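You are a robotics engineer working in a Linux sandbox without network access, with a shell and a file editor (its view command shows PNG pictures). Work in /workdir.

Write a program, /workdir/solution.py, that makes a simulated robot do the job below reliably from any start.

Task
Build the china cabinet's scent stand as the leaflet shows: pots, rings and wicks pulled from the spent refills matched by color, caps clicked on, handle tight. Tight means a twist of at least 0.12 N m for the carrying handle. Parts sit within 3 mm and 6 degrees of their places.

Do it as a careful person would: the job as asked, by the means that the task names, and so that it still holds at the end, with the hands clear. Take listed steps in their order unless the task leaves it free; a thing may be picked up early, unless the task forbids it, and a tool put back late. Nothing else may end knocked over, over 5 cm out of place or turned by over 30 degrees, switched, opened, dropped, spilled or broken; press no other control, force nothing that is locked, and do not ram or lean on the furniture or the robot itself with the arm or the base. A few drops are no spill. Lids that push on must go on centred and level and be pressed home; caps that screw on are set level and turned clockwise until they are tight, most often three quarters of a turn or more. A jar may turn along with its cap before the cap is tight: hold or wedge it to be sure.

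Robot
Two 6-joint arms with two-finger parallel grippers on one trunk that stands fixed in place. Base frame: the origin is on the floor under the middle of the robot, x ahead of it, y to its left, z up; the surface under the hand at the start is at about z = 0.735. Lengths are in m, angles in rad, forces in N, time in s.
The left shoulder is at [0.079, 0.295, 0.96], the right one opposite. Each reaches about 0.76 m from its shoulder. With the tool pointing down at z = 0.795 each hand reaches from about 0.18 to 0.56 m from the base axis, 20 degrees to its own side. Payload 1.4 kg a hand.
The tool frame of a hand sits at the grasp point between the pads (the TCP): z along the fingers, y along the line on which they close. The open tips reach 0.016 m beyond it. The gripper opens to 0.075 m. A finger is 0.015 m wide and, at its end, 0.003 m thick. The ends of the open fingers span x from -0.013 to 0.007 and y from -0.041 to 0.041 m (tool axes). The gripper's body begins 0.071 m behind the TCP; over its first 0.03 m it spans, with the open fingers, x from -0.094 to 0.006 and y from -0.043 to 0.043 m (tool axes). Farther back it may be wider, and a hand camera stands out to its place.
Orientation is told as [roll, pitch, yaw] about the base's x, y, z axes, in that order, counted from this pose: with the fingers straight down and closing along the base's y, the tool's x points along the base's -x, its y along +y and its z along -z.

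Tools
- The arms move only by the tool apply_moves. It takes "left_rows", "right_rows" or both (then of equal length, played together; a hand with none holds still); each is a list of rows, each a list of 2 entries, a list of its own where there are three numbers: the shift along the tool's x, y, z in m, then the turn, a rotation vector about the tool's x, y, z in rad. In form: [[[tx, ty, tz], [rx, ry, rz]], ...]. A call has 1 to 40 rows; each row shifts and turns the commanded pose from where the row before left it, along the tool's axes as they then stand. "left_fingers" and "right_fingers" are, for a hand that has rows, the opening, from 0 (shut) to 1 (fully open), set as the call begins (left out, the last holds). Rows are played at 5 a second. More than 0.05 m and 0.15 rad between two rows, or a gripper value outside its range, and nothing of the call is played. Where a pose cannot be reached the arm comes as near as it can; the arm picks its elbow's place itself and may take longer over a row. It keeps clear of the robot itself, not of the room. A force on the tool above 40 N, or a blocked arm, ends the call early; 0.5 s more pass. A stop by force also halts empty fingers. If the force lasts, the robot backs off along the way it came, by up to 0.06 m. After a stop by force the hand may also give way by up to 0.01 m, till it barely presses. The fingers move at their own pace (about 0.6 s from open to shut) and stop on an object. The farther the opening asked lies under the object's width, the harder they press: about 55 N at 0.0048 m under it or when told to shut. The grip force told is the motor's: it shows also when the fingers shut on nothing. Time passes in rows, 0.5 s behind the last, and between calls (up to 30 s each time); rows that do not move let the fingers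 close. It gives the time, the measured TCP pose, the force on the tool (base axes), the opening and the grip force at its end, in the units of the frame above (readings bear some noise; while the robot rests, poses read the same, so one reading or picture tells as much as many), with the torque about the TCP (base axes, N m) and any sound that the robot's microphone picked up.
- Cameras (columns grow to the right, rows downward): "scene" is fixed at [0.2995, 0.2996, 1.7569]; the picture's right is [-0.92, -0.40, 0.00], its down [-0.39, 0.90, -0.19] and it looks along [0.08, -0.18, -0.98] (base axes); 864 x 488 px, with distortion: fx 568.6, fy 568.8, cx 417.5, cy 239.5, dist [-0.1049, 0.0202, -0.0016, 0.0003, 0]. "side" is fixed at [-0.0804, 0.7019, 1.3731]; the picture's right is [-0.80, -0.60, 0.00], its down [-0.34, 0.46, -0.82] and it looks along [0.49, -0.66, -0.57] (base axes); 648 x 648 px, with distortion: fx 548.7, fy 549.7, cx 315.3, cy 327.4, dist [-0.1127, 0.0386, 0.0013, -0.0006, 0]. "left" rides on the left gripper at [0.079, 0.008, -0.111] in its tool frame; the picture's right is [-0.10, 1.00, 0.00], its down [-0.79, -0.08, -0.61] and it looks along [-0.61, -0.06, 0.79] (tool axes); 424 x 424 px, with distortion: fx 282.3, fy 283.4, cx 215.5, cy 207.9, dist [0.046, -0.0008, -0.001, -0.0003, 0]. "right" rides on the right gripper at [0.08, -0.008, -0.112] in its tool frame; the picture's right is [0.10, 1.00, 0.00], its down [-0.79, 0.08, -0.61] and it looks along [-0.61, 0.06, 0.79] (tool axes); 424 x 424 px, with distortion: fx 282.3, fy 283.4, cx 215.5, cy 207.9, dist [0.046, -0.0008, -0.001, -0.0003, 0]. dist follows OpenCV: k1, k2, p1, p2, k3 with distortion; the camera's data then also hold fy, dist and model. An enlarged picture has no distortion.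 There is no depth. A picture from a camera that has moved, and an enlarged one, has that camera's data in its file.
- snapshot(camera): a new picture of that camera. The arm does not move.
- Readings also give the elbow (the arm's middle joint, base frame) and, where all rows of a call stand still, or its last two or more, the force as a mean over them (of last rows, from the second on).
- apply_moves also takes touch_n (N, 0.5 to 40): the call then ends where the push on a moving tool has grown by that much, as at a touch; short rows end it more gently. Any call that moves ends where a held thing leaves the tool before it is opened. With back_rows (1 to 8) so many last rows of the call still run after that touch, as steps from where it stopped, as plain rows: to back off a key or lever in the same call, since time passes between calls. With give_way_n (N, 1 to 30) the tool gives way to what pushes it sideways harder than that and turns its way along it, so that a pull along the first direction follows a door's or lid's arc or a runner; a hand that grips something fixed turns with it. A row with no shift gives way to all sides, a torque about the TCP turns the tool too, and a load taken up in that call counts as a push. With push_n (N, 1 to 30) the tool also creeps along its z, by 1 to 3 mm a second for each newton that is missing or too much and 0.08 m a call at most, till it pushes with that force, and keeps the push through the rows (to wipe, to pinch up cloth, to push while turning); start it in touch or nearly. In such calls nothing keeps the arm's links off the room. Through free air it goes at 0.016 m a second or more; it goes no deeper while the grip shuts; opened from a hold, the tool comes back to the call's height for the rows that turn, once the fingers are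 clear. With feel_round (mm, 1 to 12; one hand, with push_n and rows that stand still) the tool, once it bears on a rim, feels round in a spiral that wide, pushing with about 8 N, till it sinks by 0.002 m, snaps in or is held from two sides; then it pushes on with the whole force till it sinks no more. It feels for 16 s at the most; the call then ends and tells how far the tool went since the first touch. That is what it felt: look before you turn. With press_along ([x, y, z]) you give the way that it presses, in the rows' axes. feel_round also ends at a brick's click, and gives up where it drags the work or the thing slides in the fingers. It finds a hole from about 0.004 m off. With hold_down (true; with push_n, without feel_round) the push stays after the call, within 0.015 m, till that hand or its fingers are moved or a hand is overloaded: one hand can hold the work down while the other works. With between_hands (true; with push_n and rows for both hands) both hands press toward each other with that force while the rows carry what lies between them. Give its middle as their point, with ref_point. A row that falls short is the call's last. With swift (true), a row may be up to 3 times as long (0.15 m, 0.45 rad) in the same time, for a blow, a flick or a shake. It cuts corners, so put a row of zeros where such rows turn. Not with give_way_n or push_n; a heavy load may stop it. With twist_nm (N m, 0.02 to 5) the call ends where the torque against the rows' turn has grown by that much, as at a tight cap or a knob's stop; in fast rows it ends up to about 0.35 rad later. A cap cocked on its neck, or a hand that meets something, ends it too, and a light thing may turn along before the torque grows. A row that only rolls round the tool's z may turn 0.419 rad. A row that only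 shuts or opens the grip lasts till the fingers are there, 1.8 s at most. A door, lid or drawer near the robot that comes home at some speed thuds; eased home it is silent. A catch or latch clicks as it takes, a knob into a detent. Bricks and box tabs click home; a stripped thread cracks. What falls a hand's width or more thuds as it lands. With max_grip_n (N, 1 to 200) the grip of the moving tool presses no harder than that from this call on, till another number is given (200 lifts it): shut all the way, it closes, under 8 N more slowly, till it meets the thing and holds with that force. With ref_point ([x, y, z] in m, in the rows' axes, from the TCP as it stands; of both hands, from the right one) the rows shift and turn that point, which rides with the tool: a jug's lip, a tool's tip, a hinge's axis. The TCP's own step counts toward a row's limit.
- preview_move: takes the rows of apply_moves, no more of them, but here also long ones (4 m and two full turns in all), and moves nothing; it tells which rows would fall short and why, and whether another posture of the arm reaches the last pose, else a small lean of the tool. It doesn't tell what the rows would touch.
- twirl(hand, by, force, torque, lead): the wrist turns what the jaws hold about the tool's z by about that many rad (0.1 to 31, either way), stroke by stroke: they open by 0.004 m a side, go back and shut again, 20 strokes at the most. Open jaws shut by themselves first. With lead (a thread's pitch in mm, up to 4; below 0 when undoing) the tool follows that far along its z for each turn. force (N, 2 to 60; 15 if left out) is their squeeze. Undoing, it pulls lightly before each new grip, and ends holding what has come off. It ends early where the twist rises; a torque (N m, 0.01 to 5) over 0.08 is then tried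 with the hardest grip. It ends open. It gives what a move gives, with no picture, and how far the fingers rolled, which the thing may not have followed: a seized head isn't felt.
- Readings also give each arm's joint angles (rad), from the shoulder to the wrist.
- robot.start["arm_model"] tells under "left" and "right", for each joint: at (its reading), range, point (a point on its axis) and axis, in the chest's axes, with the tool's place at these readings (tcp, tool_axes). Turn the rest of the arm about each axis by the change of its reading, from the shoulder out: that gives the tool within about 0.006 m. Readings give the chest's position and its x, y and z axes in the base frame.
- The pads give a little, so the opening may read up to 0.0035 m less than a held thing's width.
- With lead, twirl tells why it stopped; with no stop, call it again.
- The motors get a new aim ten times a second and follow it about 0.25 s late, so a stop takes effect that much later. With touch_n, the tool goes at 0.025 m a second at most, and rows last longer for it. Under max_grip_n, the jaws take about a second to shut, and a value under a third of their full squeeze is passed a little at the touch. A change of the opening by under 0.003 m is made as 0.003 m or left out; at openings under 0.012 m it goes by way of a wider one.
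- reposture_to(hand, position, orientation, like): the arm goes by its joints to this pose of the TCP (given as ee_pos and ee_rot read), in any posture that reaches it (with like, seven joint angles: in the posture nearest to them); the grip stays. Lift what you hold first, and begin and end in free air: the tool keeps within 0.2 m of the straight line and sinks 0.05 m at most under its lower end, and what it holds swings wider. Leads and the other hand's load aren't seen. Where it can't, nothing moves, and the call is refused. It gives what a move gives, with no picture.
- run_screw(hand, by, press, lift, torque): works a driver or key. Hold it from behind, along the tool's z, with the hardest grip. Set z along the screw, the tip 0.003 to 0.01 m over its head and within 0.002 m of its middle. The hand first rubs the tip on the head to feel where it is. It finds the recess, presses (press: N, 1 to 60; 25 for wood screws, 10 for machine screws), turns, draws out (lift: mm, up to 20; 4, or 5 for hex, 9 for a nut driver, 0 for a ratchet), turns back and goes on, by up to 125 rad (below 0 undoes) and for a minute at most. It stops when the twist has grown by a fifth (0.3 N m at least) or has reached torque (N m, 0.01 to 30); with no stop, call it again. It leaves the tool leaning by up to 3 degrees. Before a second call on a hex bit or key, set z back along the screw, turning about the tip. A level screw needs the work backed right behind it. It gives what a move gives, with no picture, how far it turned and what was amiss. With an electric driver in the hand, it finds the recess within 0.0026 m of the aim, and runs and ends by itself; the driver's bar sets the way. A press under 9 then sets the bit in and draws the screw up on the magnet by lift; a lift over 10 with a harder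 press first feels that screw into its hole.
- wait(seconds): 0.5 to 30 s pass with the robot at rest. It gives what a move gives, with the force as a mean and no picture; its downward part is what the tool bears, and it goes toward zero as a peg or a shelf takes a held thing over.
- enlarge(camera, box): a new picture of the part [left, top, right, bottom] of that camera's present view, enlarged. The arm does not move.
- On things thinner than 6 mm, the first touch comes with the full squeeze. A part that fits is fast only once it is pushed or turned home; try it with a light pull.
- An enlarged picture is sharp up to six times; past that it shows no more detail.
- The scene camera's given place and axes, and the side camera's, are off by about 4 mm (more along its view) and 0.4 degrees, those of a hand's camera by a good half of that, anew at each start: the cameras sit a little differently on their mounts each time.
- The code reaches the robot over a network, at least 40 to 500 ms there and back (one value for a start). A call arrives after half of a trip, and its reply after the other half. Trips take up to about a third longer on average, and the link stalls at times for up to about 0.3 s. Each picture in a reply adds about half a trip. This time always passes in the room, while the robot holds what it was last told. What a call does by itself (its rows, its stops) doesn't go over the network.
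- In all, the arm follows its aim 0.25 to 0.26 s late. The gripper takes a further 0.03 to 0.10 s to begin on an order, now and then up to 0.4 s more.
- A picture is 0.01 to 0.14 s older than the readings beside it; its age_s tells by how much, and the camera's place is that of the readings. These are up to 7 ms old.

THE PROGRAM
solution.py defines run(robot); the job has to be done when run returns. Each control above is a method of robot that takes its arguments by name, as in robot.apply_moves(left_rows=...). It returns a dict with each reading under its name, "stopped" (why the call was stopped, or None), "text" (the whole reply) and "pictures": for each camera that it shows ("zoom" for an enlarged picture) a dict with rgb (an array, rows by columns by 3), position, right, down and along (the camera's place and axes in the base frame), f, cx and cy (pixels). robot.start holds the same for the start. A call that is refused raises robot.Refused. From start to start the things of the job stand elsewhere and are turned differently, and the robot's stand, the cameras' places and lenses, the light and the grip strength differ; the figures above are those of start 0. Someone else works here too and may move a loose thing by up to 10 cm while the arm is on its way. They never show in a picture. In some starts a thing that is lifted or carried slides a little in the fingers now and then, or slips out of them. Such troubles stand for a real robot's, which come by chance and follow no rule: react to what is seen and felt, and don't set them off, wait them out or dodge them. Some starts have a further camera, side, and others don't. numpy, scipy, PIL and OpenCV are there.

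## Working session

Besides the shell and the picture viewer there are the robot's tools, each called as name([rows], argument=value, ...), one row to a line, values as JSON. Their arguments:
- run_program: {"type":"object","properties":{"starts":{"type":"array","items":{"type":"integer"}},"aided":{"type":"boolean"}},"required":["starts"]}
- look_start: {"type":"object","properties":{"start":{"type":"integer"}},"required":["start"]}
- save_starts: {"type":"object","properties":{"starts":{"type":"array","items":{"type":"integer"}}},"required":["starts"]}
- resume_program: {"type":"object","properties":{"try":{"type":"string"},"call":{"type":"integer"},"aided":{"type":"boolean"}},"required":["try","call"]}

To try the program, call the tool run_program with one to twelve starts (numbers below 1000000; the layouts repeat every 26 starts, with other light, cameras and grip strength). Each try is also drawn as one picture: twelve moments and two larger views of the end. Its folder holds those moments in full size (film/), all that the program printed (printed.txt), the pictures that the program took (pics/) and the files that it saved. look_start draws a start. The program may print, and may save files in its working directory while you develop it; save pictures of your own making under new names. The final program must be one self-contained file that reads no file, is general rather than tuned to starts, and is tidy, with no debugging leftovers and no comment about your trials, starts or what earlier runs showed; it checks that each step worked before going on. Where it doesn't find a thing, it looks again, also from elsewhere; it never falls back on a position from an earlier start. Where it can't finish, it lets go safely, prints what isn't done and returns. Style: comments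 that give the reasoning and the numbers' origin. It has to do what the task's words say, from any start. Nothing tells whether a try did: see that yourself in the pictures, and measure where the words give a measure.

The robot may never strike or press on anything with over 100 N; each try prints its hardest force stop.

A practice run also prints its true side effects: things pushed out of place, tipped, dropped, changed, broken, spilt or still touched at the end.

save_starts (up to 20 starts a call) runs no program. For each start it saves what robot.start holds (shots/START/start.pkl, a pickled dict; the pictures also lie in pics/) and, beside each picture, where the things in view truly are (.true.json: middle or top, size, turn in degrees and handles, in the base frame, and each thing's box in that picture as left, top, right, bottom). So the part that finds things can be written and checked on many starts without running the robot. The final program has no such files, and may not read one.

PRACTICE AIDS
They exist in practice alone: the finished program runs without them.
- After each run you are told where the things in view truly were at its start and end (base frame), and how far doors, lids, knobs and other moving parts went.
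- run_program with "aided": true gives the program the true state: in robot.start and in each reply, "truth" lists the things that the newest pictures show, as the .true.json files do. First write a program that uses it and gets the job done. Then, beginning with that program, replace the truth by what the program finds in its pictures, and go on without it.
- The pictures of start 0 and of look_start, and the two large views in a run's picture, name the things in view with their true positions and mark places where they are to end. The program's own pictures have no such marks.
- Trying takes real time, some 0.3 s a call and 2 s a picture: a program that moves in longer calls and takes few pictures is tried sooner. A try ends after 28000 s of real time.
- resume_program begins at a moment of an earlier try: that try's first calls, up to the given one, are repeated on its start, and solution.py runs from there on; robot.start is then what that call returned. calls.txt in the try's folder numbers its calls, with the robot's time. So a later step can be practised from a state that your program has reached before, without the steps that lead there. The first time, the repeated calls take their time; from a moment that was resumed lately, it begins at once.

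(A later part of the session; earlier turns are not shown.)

View /workdir/pics/m1.png

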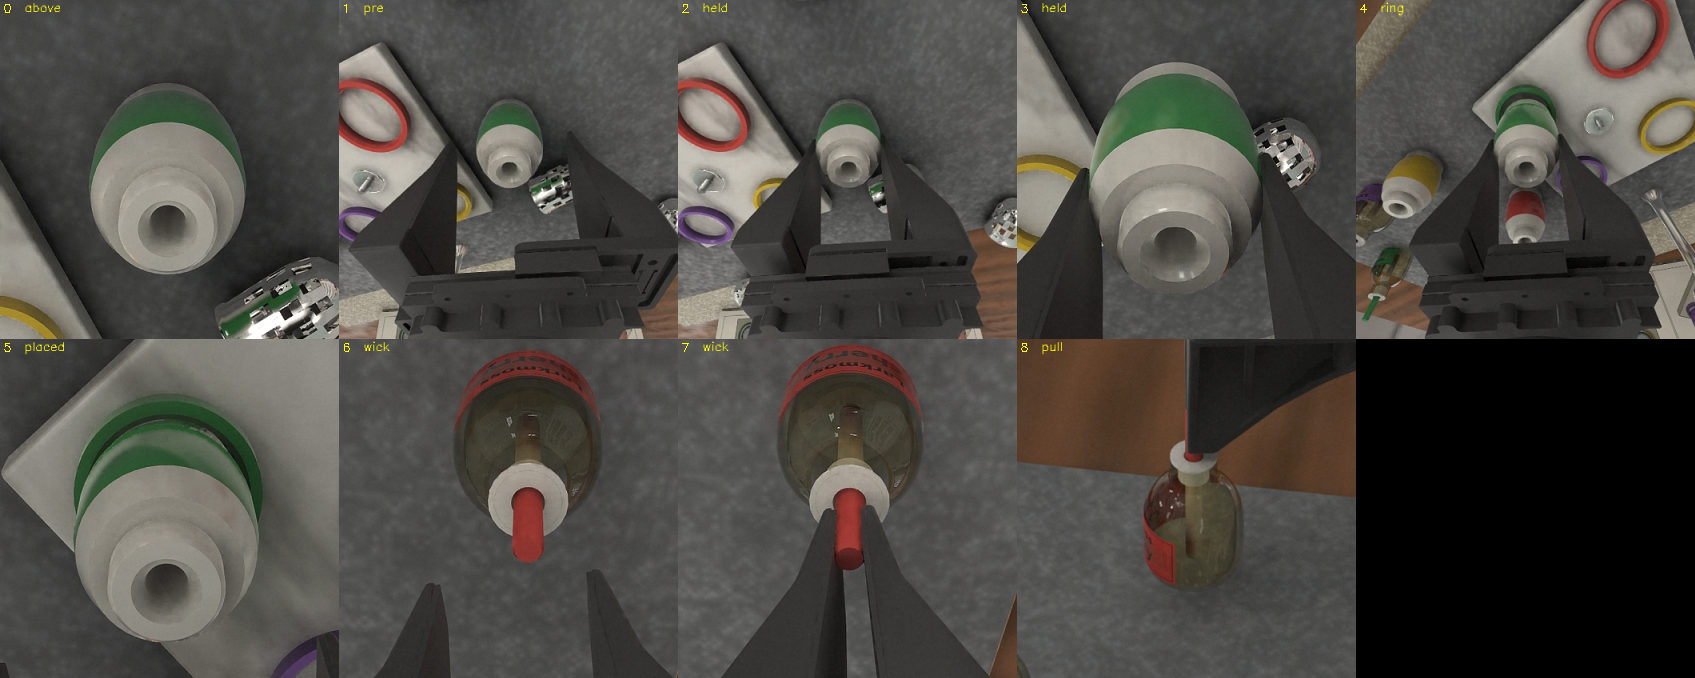

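```bash
cd /workdir && ls -la src dev runs && cat src/a_base.py
```

```text
dev:
total 152
drwxr-xr-x 2 agent agent  4096 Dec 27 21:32 .
drwxr-xr-x 9 agent agent  4096 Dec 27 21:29 ..
-rwxr-xr-x 1 agent agent   172 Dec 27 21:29 b.sh
-rw-r--r-- 1 agent agent  2311 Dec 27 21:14 base.py
-rw-r--r-- 1 agent agent 76942 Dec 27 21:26 cal.pkl
-rw-r--r-- 1 agent agent  1524 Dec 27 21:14 e1.py
-rw-r--r-- 1 agent agent  1986 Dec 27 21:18 e2.py
-rw-r--r-- 1 agent agent  1779 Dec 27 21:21 e3.py
-rw-r--r-- 1 agent agent  1322 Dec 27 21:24 e4.py
-rw-r--r-- 1 agent agent  1723 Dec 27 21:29 e5.py
-rw-r--r-- 1 agent agent  3306 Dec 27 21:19 g1.py
-rw-r--r-- 1 agent agent  2121 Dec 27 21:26 g2.py
-rw-r--r-- 1 agent agent  2952 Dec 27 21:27 g3.py
-rw-r--r-- 1 agent agent  1671 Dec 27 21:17 kin.py
-rw-r--r-- 1 agent agent  1004 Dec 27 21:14 lay.py
-rw-r--r-- 1 agent agent   830 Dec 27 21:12 mont.py
-rw-r--r-- 1 agent agent   611 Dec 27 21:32 show.py
-rw-r--r-- 1 agent agent  3628 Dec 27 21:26 v2.py
-rw-r--r-- 1 agent agent  2155 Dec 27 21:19 vis.py
-rw-r--r-- 1 agent agent  2270 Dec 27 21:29 xb.py

runs:
total 44
drwxr-xr-x 11 agent agent 4096 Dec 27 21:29 .
drwxr-xr-x  9 agent agent 4096 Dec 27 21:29 ..
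drwxr-xr-x  4 agent agent 4096 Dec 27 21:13 003_start5
drwxr-xr-x  4 agent agent 4096 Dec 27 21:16 004_start5
drwxr-xr-x  4 agent agent 4096 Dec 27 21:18 005_start5
drwxr-xr-x  4 agent agent 4096 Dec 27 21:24 006_start5
drwxr-xr-x  4 agent agent 4096 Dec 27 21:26 007_start1
drwxr-xr-x  4 agent agent 4096 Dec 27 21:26 007_start10
drwxr-xr-x  4 agent agent 4096 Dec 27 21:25 007_start15
drwxr-xr-x  4 agent agent 4096 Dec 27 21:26 007_start5
drwxr-xr-x  4 agent agent 4096 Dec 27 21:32 008_start5

src:
total 40
drwxr-xr-x 2 agent agent  4096 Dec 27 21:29 .
drwxr-xr-x 9 agent agent  4096 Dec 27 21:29 ..
-rw-r--r-- 1 agent agent 12541 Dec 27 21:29 a_base.py
-rw-r--r-- 1 agent agent  2118 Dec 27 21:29 b_models.py
-rw-r--r-- 1 agent agent  9078 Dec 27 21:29 d_arm.py
import copy

import cv2
import numpy as np
from scipy.spatial.transform import Rotation

# ------------------------------------------------------------------ geometry

EYE = np.eye(3)
UP = EYE[2]
ZERO = np.zeros(3)
MM = 0.001
DEG = np.pi / 180
FINGERS_DOWN = np.diag([-1.0, 1.0, -1.0])


def turn(vector):
    return cv2.Rodrigues(np.asarray(vector, float))[0]


def turn_of(matrix):
    return Rotation.from_matrix(matrix).as_rotvec()


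def norm(v):
    return np.linalg.norm(v, axis=-1)


def unit(v):
    v = np.asarray(v, float)
    return v / (norm(v)[..., None] + 1e-12)


def cross(a, b):
    a, b = np.asarray(a, float), np.asarray(b, float)
    return a[..., [1, 2, 0]] * b[..., [2, 0, 1]] - a[..., [2, 0, 1]] * b[..., [1, 2, 0]]


def flat(v):
    return np.array([v[0], v[1], 0.0])


def heading(angle):
    return np.array([np.cos(angle), np.sin(angle), 0.0])


def angle_between(a, b):
    return np.arctan2(norm(cross(a, b)), np.dot(a, b))


def swing(a, b):
    """The shortest rotation that takes direction a to direction b."""
    axis = cross(a, b)
    if norm(axis) < 1e-9:
        axis = cross(a, EYE[np.argmin(np.abs(a))])
    return turn(unit(axis) * angle_between(a, b))


class Pose:
    def __init__(self, p=ZERO, R=EYE):
        self.p, self.R = np.array(p, float), np.array(R, float)

    def __matmul__(self, other):
        return Pose(self.p + self.R @ other.p, self.R @ other.R)

    def __call__(self, points):
        return self.p + np.asarray(points, float) @ self.R.T

    def __add__(self, shift):
        return Pose(self.p + shift, self.R)

    @property
    def z(self):
        return self.R[:, 2]

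    def inv(self):
        return Pose(-self.p @ self.R, self.R.T)

    def moved(self, twist, pivot):
        """Turned about the pivot by twist[3:], then shifted by twist[:3]."""
        Q = turn(twist[3:])
        return Pose(pivot + Q @ (self.p - pivot) + twist[:3], Q @ self.R)

    def since(self, other):
        """The twist about its own origin that takes `other` here."""
        return np.r_[self.p - other.p, turn_of(self.R @ other.R.T)]


def hand_down(yaw, lean=0.0):
    """Tool axes, fingers down; the camera is behind as seen along `yaw`, and a
    positive lean points the fingers forward (camera low, housing high)."""
    return turn(UP * yaw) @ turn([0, -lean, 0]) @ FINGERS_DOWN


# ---------------------------------------------------------------- kinematics
# Link lengths are read off robot.start["arm_model"]. Joint order here: heading,
# shoulder, elbow, wrist pitch, wrist swing, roll; signs are the same for both arms.

SHOULDER_OUT, UPPER_ARM, FOREARM = 0.020, 0.264, float(np.hypot(0.245, 0.060))
FOREARM_BEND = float(np.arctan2(0.060, 0.245))
WRIST, HAND, HAND_OFFSET = 0.074, 0.1664, 0.0439
# The joints' ranges, less a reserve; the elbow stays bent, as a straight arm is singular.
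Q_LOW = np.array([-2.4, -1.2, 0.42, -1.50, -1.45, -2.02])
Q_HIGH = np.array([2.4, 2.0, 2.85, 1.50, 1.45, 2.02])


def forward(base, q):
    """Tool pose, and a point and the axis of each joint."""
    out, side = heading(q[0]), heading(q[0] + np.pi / 2)

    def along(angle):
        return out * np.sin(angle) + UP * np.cos(angle)

    pitch = q[1] + q[2] + q[3]
    shoulder = base + SHOULDER_OUT * out
    elbow = shoulder + UPPER_ARM * along(q[1])
    wrist = elbow + FOREARM * along(q[1] + q[2] - FOREARM_BEND)
    hub = wrist + WRIST * along(pitch)
    x0 = along(pitch + np.pi / 2)
    z = np.cos(q[4]) * along(pitch) - np.sin(q[4]) * side
    x = np.cos(q[5]) * x0 + np.sin(q[5]) * cross(z, x0)
    tool = Pose(hub + HAND * z + HAND_OFFSET * x, np.stack([x, cross(z, x), z], 1))
    return tool, np.array([base, shoulder, elbow, wrist, hub, hub]), np.array([UP, side, side, side, x0, z])


def inverse(base, tool, reserve=0.0):
    """Joint angles for a tool pose, or None where it is out of range."""
    x, z = tool.R[:, 0], tool.z
    hub = tool.p - HAND * z - HAND_OFFSET * x - base
    head = np.arctan2(hub[1], hub[0])
    out, side = heading(head), heading(head + np.pi / 2)
    pitch = np.arctan2(z @ out, z[2]) % (2 * np.pi)
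    r, h = hub @ out - SHOULDER_OUT - WRIST * np.sin(pitch), hub[2] - WRIST * np.cos(pitch)
    cosine = (r * r + h * h - UPPER_ARM ** 2 - FOREARM ** 2) / (2 * UPPER_ARM * FOREARM)
    if abs(cosine) > 1:
        return None
    bend = np.arccos(cosine)
    shoulder = np.arctan2(r, h) - np.arctan2(FOREARM * np.sin(bend), UPPER_ARM + FOREARM * cosine)
    x0 = out * np.cos(pitch) - UP * np.sin(pitch)
    q = np.array([head, shoulder, bend + FOREARM_BEND, pitch - shoulder - bend - FOREARM_BEND,
                  -np.arcsin(np.clip(z @ side, -1, 1)), np.arctan2(x @ cross(z, x0), x @ x0)])
    return q if (q >= Q_LOW + reserve).all() and (q <= Q_HIGH - reserve).all() else None


# ------------------------------------------------------------------ pictures


class View:
    """A picture with its camera."""

    def __init__(self, picture, pose=None):
        self.rgb = picture["rgb"]
        self.height, self.width = self.rgb.shape[:2]
        self.smooth = cv2.GaussianBlur(self.rgb.astype(np.float32), (0, 0), 0.7)
        u, _, vt = np.linalg.svd(np.stack([picture[k] for k in ("right", "down", "along")], 1))
        self.pose = pose or Pose(picture["position"], u @ vt)
        self.f = np.array([picture["f"], picture.get("fy", picture["f"])])
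        self.centre = np.array([picture["cx"], picture["cy"]])
        self.dist = np.array(picture.get("dist", np.zeros(5)), float)

    def placed(self, pose):
        other = copy.copy(self)
        other.pose = pose
        return other

    def depth(self, points):
        return (np.asarray(points) - self.pose.p) @ self.pose.z

    def pixel(self, points):
        local = (np.asarray(points) - self.pose.p) @ self.pose.R
        xy = local[..., :2] / np.maximum(local[..., 2:], 0.005)
        r2 = np.minimum((xy * xy).sum(-1, keepdims=True), 1.5)
        k1, k2, p1, p2 = self.dist[:4]
        skew = np.array([p2, p1])
        return self.centre + self.f * (xy * (1 + k1 * r2 + k2 * r2 * r2 + 2 * (xy @ skew)[..., None]) + r2 * skew)

    def inside(self, points, border=3):
        uv = self.pixel(points)
        limit = np.array([self.width, self.height]) - 1 - border
        return ((uv > border) & (uv < limit)).all(-1) & (self.depth(points) > 0.02)

    def ray(self, uv):
        K = np.array([[self.f[0], 0, self.centre[0]], [0, self.f[1], self.centre[1]], [0, 0, 1]])
        xy = cv2.undistortPoints(np.asarray(uv, float).reshape(1, 1, 2), K, self.dist)[0, 0]
        return unit(self.pose.R @ np.r_[xy, 1])

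    def on_plane(self, uv, z):
        d = self.ray(uv)
        return self.pose.p + d * (z - self.pose.p[2]) / d[2]

    def sample(self, uv, image=None):
        uv = uv.astype(np.float32)
        return cv2.remap(self.smooth if image is None else image, uv[..., 0], uv[..., 1],
                         cv2.INTER_LINEAR, borderMode=cv2.BORDER_REPLICATE)

    def box_round(self, points, least=72):
        """A square box for enlarge that holds the points, within the picture."""
        uv = self.pixel(np.reshape(points, (-1, 3)))
        size = int(np.clip(np.ptp(uv, axis=0).max() + 2, least, min(self.width, self.height)))
        corner = np.clip((uv.min(0) + uv.max(0) - size) / 2, 0, [self.width - size, self.height - size]).astype(int)
        return [int(v) for v in (*corner, *(corner + size))]


# --------------------------------------------------------------- edge fitting
# A model's edges are rows of 12: point, tangent, a direction across the edge, and
# the change of colour expected in that direction (zeros: any change).

BRIGHTER = np.ones(3) / 3
ANY = ZERO
# Hues as the cameras show them; only the direction away from grey is used.
HUES = {name: unit(np.array(rgb, float) - np.mean(rgb)) for name, rgb in
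        {"red": (170, 45, 40), "yellow": (195, 160, 40), "green": (50, 125, 60), "purple": (120, 75, 160)}.items()}


def edge_rows(points, tangents, across, change):
    return np.hstack([np.broadcast_to(a, np.shape(points)) for a in (points, tangents, across, change)])


def posed_edges(edges, pose):
    return np.hstack([pose(edges[:, :3]), edges[:, 3:6] @ pose.R.T, edges[:, 6:9] @ pose.R.T, edges[:, 9:]])


def spokes(n):
    a = np.linspace(0, 2 * np.pi, n, endpoint=False)
    return np.stack([np.cos(a), np.sin(a), 0 * a], 1)


def edge_normals(view, edges):
    points = edges[:, :3]
    uv = view.pixel(points)
    normal = unit(view.pixel(points + 1e-4 * edges[:, 3:6]) - uv)[:, ::-1] * [1, -1]
    outward = ((view.pixel(points + 1e-4 * edges[:, 6:9]) - uv) * normal).sum(1)
    return uv, normal * np.where(outward < 0, -1, 1)[:, None]


def seek_edges(view, edges, reach):
    """How far along its normal each edge lies in the picture, and whether it was found."""
    uv, normal = edge_normals(view, edges)
    steps = np.arange(-reach - 1, reach + 1.01, 0.5)
    line = uv[:, None] + normal[:, None] * steps[None, :, None]
    along = (normal[:, ::-1] * [-1, 1])[:, None]
    profile = (view.sample(line - along) + view.sample(line) + view.sample(line + along)) / 3
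    slope, steps, change = profile[:, 2:] - profile[:, :-2], steps[1:-1], edges[:, None, 9:]
    # Edges of any polarity are capped, so that a glint does not outbid a nearer, faint outline.
    strength = np.where(change.any(2), (slope * change).sum(2), norm(slope) / np.sqrt(3))
    peak = np.zeros(strength.shape, bool)
    peak[:, 1:-1] = (strength[:, 1:-1] >= strength[:, :-2]) & (strength[:, 1:-1] >= strength[:, 2:])
    merit = np.where(change.any(2), strength, np.sqrt(np.abs(strength))) * peak * np.exp(-0.5 * (steps / reach) ** 2)
    k, i = np.clip(merit.argmax(1), 1, len(steps) - 2), np.arange(len(uv))
    a, b, c = strength[i, k - 1], strength[i, k], strength[i, k + 1]
    offset = steps[k] + 0.25 * np.clip((a - c) / np.minimum(a - 2 * b + c, -1e-6), -2, 2)
    return uv, normal, offset, peak[i, k] & (b > 2.0)  # 2 grey levels a pixel is above the grain


class Fit:
    """Fits a rigid model to one or more views.

    model(eye) gives the edges that face an eye (in the model's frame); shown(view, points)
    tells which points nothing else hides. `spread` is the prior's covariance, or its six
    deviations, for a twist about `pivot`; `reaches` are the search ranges in pixels.
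    """

    def __init__(self, views, model, pose, spread, reaches, pivot=None, shown=None, start=None):
        views = views if isinstance(views, list) else [views]
        pivot = pose.p if pivot is None else pivot
        spread = np.asarray(spread, float)
        prior = np.linalg.inv(np.diag(spread ** 2) if spread.ndim == 1 else spread)
        twist = np.zeros(6) if start is None else np.array(start, float)
        self.information, self.hits, self.count = np.zeros((6, 6)), 0, 0
        for reach in reaches:
            now = pose.moved(twist, pivot)
            blocks = [self.linearise(v, model, now, pivot + twist[:3], reach, shown) for v in views]
            J, miss = np.vstack([b[0] for b in blocks]), np.concatenate([b[1] for b in blocks])
            step = np.zeros(6)
            for scale in (reach, reach / 2, reach / 4, reach / 4):
                weight = 1 / (1 + ((miss - J @ step) / max(scale, 0.6)) ** 2) ** 2
                self.information = (J.T * weight) @ J
                step = np.linalg.solve(self.information + prior, (J.T * weight) @ miss - prior @ twist)
            twist = np.r_[twist[:3] + step[:3], turn_of(turn(step[3:]) @ turn(twist[3:]))]
            self.hits, self.count = int((np.abs(miss - J @ step) < 0.9).sum()), sum(b[2] for b in blocks)
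        self.twist, self.pose = twist, pose.moved(twist, pivot)
        self.covariance = np.linalg.inv(self.information + prior)
        self.share = self.hits / max(self.count, 12)

    @staticmethod
    def linearise(view, model, pose, pivot, reach, shown):
        edges = posed_edges(model(pose.inv()(view.pose.p)), pose)
        edges = edges[view.inside(edges[:, :3])]
        if shown and len(edges):
            edges = edges[shown(view, edges[:, :3])]
        if not len(edges):
            return np.zeros((0, 6)), np.zeros(0), 0
        uv, normal, offset, found = seek_edges(view, edges, reach)
        points = edges[:, :3]
        G = np.stack([((view.pixel(points + 1e-5 * e) - uv) * normal).sum(1) * 1e5 for e in EYE], 1)
        return np.hstack([G, cross(points - pivot, G)])[found], offset[found], len(edges)


def spreads(shift, rotation):
    return np.r_[np.broadcast_to(shift, 3), np.broadcast_to(rotation, 3)]
```

```bash
cd /workdir && cat src/b_models.py src/d_arm.py dev/xb.py dev/e5.py dev/b.sh dev/show.py dev/lay.py
```

```text
# --------------------------------------------------------------------- models
# Sizes were measured from enlarged pictures of the parts. Heights are in the base frame.

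TABLE_Z, MAT_Z, PLATE_Z = 0.735, 0.743, 0.755
PLATE_HALF, RING_OUT, RING_TOP = 0.0745, 0.043, 0.0072
RING_CORNERS = {"red": (-1, 1), "yellow": (1, 1), "green": (-1, -1), "purple": (1, -1)}


def stand_edges(eye, corners=RING_CORNERS):
    """Rings (outer wall, chamfer, inner wall) and the plate's far edges; origin on the plate."""
    out, e = [], spokes(40)
    for colour, corner in corners.items():
        for radius, z, sign, low, high in ((0.0245, RING_TOP, -1, -99, -0.05), (0.0245, 0, -1, 0.05, 99),
                                           (0.0198, 0, 1, -99, -0.05), (0.0214, RING_TOP, 1, 1.0, 99),
                                           (0.0198, 0.0053, 1, 0.05, 0.7)):
            points = np.r_[corner, 0] * RING_OUT + radius * e + z * UP
            facing = ((eye - points) * e).sum(1) / max(eye[2] - z, 0.005)
            out.append(edge_rows(points, cross(UP, e), e, sign * HUES[colour])[(facing > low) & (facing < high)])
    for e in spokes(4):
        if eye @ e < PLATE_HALF:
            along = cross(UP, e)
            out.append(edge_rows(PLATE_HALF * e + np.linspace(-0.068, 0.068, 30)[:, None] * along, along, e, -BRIGHTER))
    return np.vstack(out)


def finger_edges(eye):
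    """Outline of the fully open fingers as the hand's camera sees it (tool frame, mm)."""
    inner = np.array([(-8.9, 37.6, 12), (-14.6, 37.3, 4), (-20.4, 37.3, -4), (-26.2, 37.45, -12)]) * MM
    outer = np.array([(6, 40.55, 12), (6, 41.6, 6), (6, 42.65, 0), (6, 47.3, -18), (6, 49.85, -24),
                      (6, 52.35, -30), (6, 54.9, -36), (6, 57.4, -42)]) * MM
    tip = np.array([(5.5, y, 15.4) for y in (38.3, 38.5, 38.7)]) * MM
    out = []
    for side in (-1, 1):
        for points, across in ((inner, -side * EYE[1]), (outer, side * EYE[1]), (tip, UP)):
            points = points * [1, side, 1]
            out.append(edge_rows(points, unit(np.gradient(points, axis=0)), across, BRIGHTER))
    return np.vstack(out)


# ------------------------------------------------------------------- the arms

STILL = [[0, 0, 0], [0, 0, 0]]
FULL_OPENING = 0.075
# What the readings miss, as 16 numbers: six joint offsets, the sag of four joints (rad per
# N m of their load), a shift of the whole arm, and a turn of the camera on its mount.
ERROR_MEAN = np.r_[np.zeros(6), 0.0005, 0.003, 0.002, 0.0005, np.zeros(6)]
ERROR_SPREAD = np.r_[np.array([1, 1, 1.2, 2.5, 2.5, 3]) * DEG, 0.0007, 0.0012, 0.002, 0.0015,
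                     [8 * MM] * 3, [0.25 * DEG] * 3]
UNEXPLAINED = np.diag(spreads(0.7 * MM, 0.15 * DEG) ** 2)  # what that model leaves over


class Arm:
    """One arm: its readings, where it truly is, and its moves. Poses are true ones unless
    they are called `read` or `aim` (the commanded pose)."""

    def __init__(self, robot, name):
        self.robot, self.name = robot, name
        self.side = 1 if name == "left" else -1
        self.base = np.array(robot.start["arm_model"][name]["point"][0]) * [1, 1, 0] + robot.start["chest position"]
        self.errors, self.covariance = ERROR_MEAN.copy(), np.diag(ERROR_SPREAD ** 2)
        self.local = np.zeros(6)
        self.take(robot.start)
        self.aim = self.read
        self.wide = View(robot.start["pictures"][name])
        self.mount = self.read.inv() @ self.wide.pose

    def take(self, reply):
        name, sign = self.name, -self.side
        self.read = Pose(reply[name + "_ee_pos"],
                         Rotation.from_euler("xyz", reply[name + "_ee_rot"]).as_matrix() @ FINGERS_DOWN)
        j = reply[name + "_joint angles"]
        self.q = np.array([sign * j[0], j[1], j[3], j[4], sign * (j[5] - np.pi / 2), sign * j[6]])
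        self.force = np.array(reply.get(name + "_mean force", reply[name + "_wrist_force"]))
        self.torque = np.array(reply[name + "_ft_torque"])
        self.width, self.reply = reply[name + "_width"], reply
        return reply

    # ---- where the hand truly is

    def error(self, q):
        """Twist from the read pose to the true one, and its derivative by the 16 numbers."""
        tool, points, axes = forward(self.base, q)
        # Rough link weights (N) are enough: the sag coefficients take up their scale.
        centres = np.vstack([(points[1:4] + points[2:5]) / 2, points[4], points[4] + 0.07 * tool.z])
        weights = np.array([15, 10, 5, 4, 7])[:, None] * -UP
        load = np.array([cross(centres[j - 1:] - points[j], weights[j - 1:]).sum(0) @ axes[j] for j in range(1, 5)])
        true = forward(self.base, q + self.errors[:6] + np.r_[0, self.errors[6:10] * load, 0])[0] + self.errors[10:13]
        joints = np.vstack([cross(axes, tool.p - points).T, axes.T])
        J = np.hstack([joints, joints[:, 1:5] * load, np.eye(6)[:, :3], np.vstack([0 * EYE, tool.R])])
        return true.since(tool), J

    @property
    def pose(self):
        return self.read.moved(self.error(self.q)[0] + self.local, self.read.p)

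    @property
    def camera(self):
        """The camera in the tool frame."""
        return Pose(R=turn(self.errors[13:])) @ self.mount

    def joints_for(self, target, reserve=0.0):
        """Joint readings at which the hand truly is at the target, or None."""
        q = inverse(self.base, target, -0.2)
        for limit in (-0.1, reserve):
            if q is None:
                return None
            q = inverse(self.base, target.moved(-self.error(q)[0] - self.local, target.p), limit)
        return q

    def look(self, points=None, least=72):
        """A picture of the hand's camera, enlarged round the points if there are any."""
        pose = self.pose @ self.camera
        if points is None:
            return View(self.robot.snapshot(camera=self.name)["pictures"][self.name], pose)
        box = self.wide.placed(pose).box_round(points, least)
        return View(self.robot.enlarge(camera=self.name, box=box)["pictures"]["zoom"], pose)

    def find_fingers(self, views):
        """Corrects the camera's place on the hand. In the mean of several pictures the room
        blurs away and the open fingers stay sharp."""
        mean = self.wide.placed(self.mount)
        mean.smooth = np.mean([v.smooth for v in views], 0)
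        fit = Fit(mean, finger_edges, Pose(), spreads(6 * MM, 0.23 * DEG), (12, 8, 5, 3, 2))
        if fit.share > 0.6:
            self.mount = self.mount + -fit.twist[:3]
        return fit.share > 0.6

    def locate(self, view, model, pose, shown=None, start=None):
        """Finds the hand from a picture of a model whose pose is known, learns from that,
        and returns the view with its camera put right (None if the model wasn't seen)."""
        twist, J = self.error(self.q)
        tool = self.read.moved(twist, self.read.p)
        view = view.placed(tool @ self.camera)
        prior = J @ self.covariance @ J.T + UNEXPLAINED
        blur = np.sqrt(np.trace(prior[3:, 3:])) * view.f[0]
        reaches = (12, 8, 5, 3, 2, 2) if blur > 4 else (6, 4, 3, 2)
        fit = Fit(view, model, pose, prior, reaches, tool.p, shown, start and start(view, tool.p))
        if fit.hits < 30 or fit.share < 0.4:
            return None
        # The model seeming to move one way is the hand having moved the other way.
        true = pose @ fit.pose.inv() @ tool
        gain = self.covariance @ J.T @ np.linalg.inv(prior)
        self.errors = self.errors + gain @ true.since(tool)
        self.covariance = self.covariance - gain @ (prior - fit.covariance) @ gain.T
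        camera = true @ tool.inv() @ view.pose
        self.local = (camera @ self.camera.inv()).since(self.read) - self.error(self.q)[0]
        return view.placed(camera)

    # ---- moves

    def play(self, aims, opening=None, **options):
        """Plays commanded poses as rows. Returns why it stopped, or None."""
        for first in range(0, len(aims), 40):
            part, rows, last = aims[first:first + 40], [], self.aim
            for aim in part:
                step = last.inv() @ aim
                rows.append([step.p.tolist(), turn_of(step.R).tolist()])
                last = aim
            if opening is not None:
                options[self.name + "_fingers"] = float(np.clip(opening / FULL_OPENING, 0, 1))
            reply = self.take(self.robot.apply_moves(**{self.name + "_rows": rows}, **options))
            self.aim = last
            if reply["stopped"] or "fell short" in reply["text"]:
                self.aim = self.read
                return reply["stopped"] or "fell short"
        return None

    def line(self, aim, step=0.02):
        """Commanded poses from the present one straight to `aim`, eased at both ends."""
        twist = aim.since(self.aim)
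        n = int(np.ceil(max(norm(twist[:3]) / step, norm(twist[3:]) / min(4 * step, 0.09), 1e-6)))
        shares = (1 - np.cos(np.pi * np.arange(1, n + 1) / n)) / 2
        return [self.aim.moved(twist * s, self.aim.p) for s in shares]

    def aim_for(self, target):
        guess = inverse(self.base, target, -0.2)
        aim = target.moved(-self.error(self.q if guess is None else guess)[0] - self.local, target.p)
        guess = inverse(self.base, aim, -0.2)
        return aim if guess is None else target.moved(-self.error(guess)[0] - self.local, target.p)

    def go(self, target, step=0.02, **options):
        return self.play(self.line(self.aim_for(target), step), **options)

    def shift(self, vector, step=0.02, **options):
        return self.play(self.line(self.aim + vector, step), **options)

    def settle(self, target, within=0.6 * MM, point=ZERO, tries=6):
        """In free air: nudges the command until a point of the tool is at its target.
        Friction leaves about 1 mm after each move, so this may take a few."""
        for _ in range(tries):
            now = self.pose
            miss, twist = target(point) - now(point), target.since(now)[3:]
            if norm(miss * [1, 1, 0.4]) < within and norm(twist) < 0.8 * DEG:
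                break
            self.play(self.line(self.aim.moved(np.r_[0.75 * miss, 0.7 * twist], self.aim(point)), 0.004))

    def grip(self, opening, **options):
        return self.play([self.aim], opening, **options)


def ring_shift(view, stand, pivot, span=40):
    """First guess for a hand not yet calibrated: the turn about the camera that best lays
    the rings of the model on their colours. 40 px are 8 degrees."""
    steps = np.arange(-span, span + 1, 2.0)
    shifts = np.stack(np.meshgrid(steps, steps), -1).reshape(-1, 2)
    blurred, score = cv2.GaussianBlur(view.smooth, (0, 0), 2.5), 0
    for colour, corner in RING_CORNERS.items():
        hue = np.clip(blurred @ HUES[colour].astype(np.float32), 0, 40)
        for radius, sign in ((0.022, 1), (0.010, -1)):
            uv = view.pixel(stand(np.r_[corner, 0] * RING_OUT + radius * spokes(16) + 0.005 * UP))
            score = score + sign * view.sample(uv[None] + shifts[:, None], hue).sum(1)
    rotation = cross(unit(stand.p - view.pose.p), view.ray(view.pixel(stand.p) + shifts[np.argmax(score)]))
    return np.r_[cross(rotation, pivot - view.pose.p), rotation]


import pickle
np.set_printoptions(precision=4,suppress=True,linewidth=200)
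LOG=[]
def keep(tag,view,**k):
    v=copy.copy(view);v.smooth=None
    LOG.append(dict(tag=tag,rgb=view.rgb,p=view.pose.p,R=view.pose.R,f=view.f,c=view.centre,dist=view.dist,**k));return view
def save(): pickle.dump(LOG,open('log.pkl','wb'))
def find(r,name): return [t for t in r['truth'] if name in t['name']]
def tr(robot,name,cam='side'):
    r=robot.snapshot(camera=cam);return [(t['centre'],t['tilt'],t['yaw']) for t in find(r,name)]
def st(a,tag,why=None):
    extra=[l for l in a.reply['text'].split('\n') if not l.startswith(('left_','right_','chest','t:','left joints','right joints'))]
    print(tag,'t',a.reply['t'],'p',a.pose.p,'lag',np.round((a.aim.p-a.read.p)*1e3,1),'F',np.round(a.force,1),'T',a.torque,'w',a.width,a.reply[a.name+'_gripper_force'],'|',' ; '.join(extra)[:400])
def jgo(a,target,step=0.1,**k):
    q0=inverse(a.base,a.aim,-0.3);q1=a.joints_for(target);assert q1 is not None,'unreachable'
    a.local=np.zeros(6)
    n=int(np.ceil(np.abs(q1-q0).sum()/step))+1
    return a.play([forward(a.base,q0+(q1-q0)*(1-np.cos(np.pi*i/n))/2)[0] for i in range(1,n+1)],**k)
def calib(a,stand):
    views=[];todo=[]
    out=np.arctan2(*(stand.p-a.base)[[1,0]])
    for yaw,lean,back in((0,.15,.06),(.9,0,.09),(1.5,.1,.1),(0,.55,.12),(-.9,0,.09),(-1.5,.1,.1)):
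        R=turn(heading(out+np.pi/2)*-lean)@hand_down(out+yaw)
        jgo(a,Pose(stand.p-heading(out)*back+UP*0.17,R));v=a.look();views.append(v)
        if len(views)==1: a.find_fingers(views)
        w=a.locate(v,stand_edges,stand,start=lambda v,p:ring_shift(v,stand,p))
        print('cal',w is not None,a.local[:3]*1e3,a.local[3:]/DEG)
        if len(views)==3: print(a.find_fingers(views))
    print(a.errors[:6]/DEG,a.errors[10:13]*1e3)
def park(a): jgo(a,Pose([0.2,0.45*a.side,1.0],hand_down(0)))
def setup(robot):
    s=robot.start;hd=np.array(find(s,'handle')[0]['centre']);stand=Pose([hd[0]-0.135,hd[1],PLATE_Z])
    L,R=Arm(robot,'left'),Arm(robot,'right');return L,R,stand
def fixed_zoom(robot,cam,P,rad,tag):
    v=View(robot.start['pictures'][cam]);P=np.array(P);r=robot.enlarge(camera=cam,box=v.box_round(P+rad*np.vstack([EYE,-EYE]),60));return keep(tag,View(r['pictures']['zoom']),truth=r.get('truth'))
def run(robot):
    try: main(robot)
    finally: save()
def main(robot):
    L,R,stand=setup(robot);s=robot.start
    park(R);calib(L,stand);a=L
    P=np.array(find(s,'green scent')[0]['centre']);P[2]=MAT_Z
    Rg=hand_down(-0.3)
    jgo(a,Pose(P+UP*0.12,Rg));keep('above',a.look(P+UP*.03+0.05*np.vstack([EYE,-EYE])))
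    g=Pose(P+UP*0.042,Rg);a.go(g);a.settle(g);st(a,'at');keep('pre',a.look())
    a.grip(0,max_grip_n=25);st(a,'grip');keep('held',a.look())
    a.shift(UP*0.08);st(a,'lift');print(tr(robot,'green scent'));keep('held',a.look(a.pose([0,0,0.01])+0.045*np.vstack([EYE,-EYE])),tool=(a.pose.p,a.pose.R))
    held=g.inv()@Pose(P)
    ring=Pose(stand([-.043,-.043,0]));T=Pose(ring.p,turn(UP*-0.3))@held.inv()
    T=Pose(T.p,T.R);a.go(T+UP*0.07);a.go(T+UP*0.02)
    v=a.locate(a.look(),stand_edges,stand);print('loc',v is not None,a.local*1e3);keep('ring',v)
    a.settle(T+UP*0.012);st(a,'over');print(tr(robot,'green scent'))
    for i in range(6): a.shift(-UP*0.004);st(a,'down')
    print(tr(robot,'green scent'));a.grip(0.055);st(a,'open');a.shift(UP*0.08);print(tr(robot,'green scent'),ring.p)
    keep('placed',a.look(ring.p+UP*.03+0.05*np.vstack([EYE,-EYE])))
    # wick
    W=np.array(find(s,'red wick')[0]['centre']);W[2]=0.828
    Rg=hand_down(0.2);jgo(a,Pose(W+UP*0.06,Rg),opening=0.03)
    g=Pose(W-UP*0.004,Rg);a.go(g+UP*0.03);a.settle(g+UP*0.03);keep('wick',a.look(W-UP*.02+0.04*np.vstack([EYE,-EYE])));a.go(g);a.settle(g);st(a,'at')
    a.grip(0,max_grip_n=20);st(a,'grip');keep('wick',a.look(W-UP*.02+0.04*np.vstack([EYE,-EYE])))
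    for i in range(5): a.shift(UP*0.005);st(a,'pull');print(tr(robot,'red wick','side'),tr(robot,'cherry','side'))
    fixed_zoom(robot,'side',W-UP*.03,0.07,'pull')
#!/bin/bash
# experiment build: library + helpers + given experiment file
cd /workdir; cat src/[a-f]_*.py dev/xb.py dev/$1 > solution.py; python3 -m py_compile solution.py
import sys,pickle,glob;sys.path.insert(0,'/workdir/dev')
from mont import mont
d=sorted(glob.glob('/workdir/runs/*'))[-1] if sys.argv[1]=='-' else sys.argv[1]
L=pickle.load(open(d+'/log.pkl','rb'));tags=sys.argv[4:]
L=[l for l in L if not tags or l['tag'] in tags]
import cv2
ims=[cv2.resize(l['rgb'][...,::-1],None,fx=424/l['rgb'].shape[0],fy=424/l['rgb'].shape[0],interpolation=cv2.INTER_AREA) for l in L]
ims=[i[:,(i.shape[1]-424)//2:][:,:424].copy() for i in ims]
for i,l in zip(ims,L): cv2.putText(i,l['tag'],(30,14),0,.5,(0,255,255),1)
mont(ims,'/workdir/pics/m1.png',int(sys.argv[2]),float(sys.argv[3]))
import json,glob,pickle,numpy as np,cv2
def truth(s):
    th={}
    for f in glob.glob(f'/workdir/shots/{s}/pics/*.true.json'):
        for t in json.load(open(f))['things']:
            th[(t['name'],tuple(t['centre']))]=t
    return list(th.values())
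if __name__=='__main__':
  for s in range(26):
    T=truth(s); d=pickle.load(open(f'/workdir/shots/{s}/start.pkl','rb'))
    h=[t for t in T if 'handle' in t['name']][0]['centre']
    print(s,'h',h[:2],'caps',[(t['centre'][0],t['centre'][1],round(t['centre'][2]*1000),int(t['yaw'])) for t in T if 'cap' in t['name']],'cam',np.round(d['pictures']['scene']['position'],2),int(d['pictures']['scene']['f']),'side' in d['pictures'])
  P=np.array([t['centre'][:2] for s in range(26) for t in truth(s) if 'pot' in t['name']]);print(P.min(0),P.max(0))
  P=np.array([d[k+'_ee_pos'] for s in range(26) for d in [pickle.load(open(f'/workdir/shots/{s}/start.pkl','rb'))] for k in('left','right')]);print(P[::2].min(0),P[::2].max(0),P[1::2].min(0),P[1::2].max(0))
```

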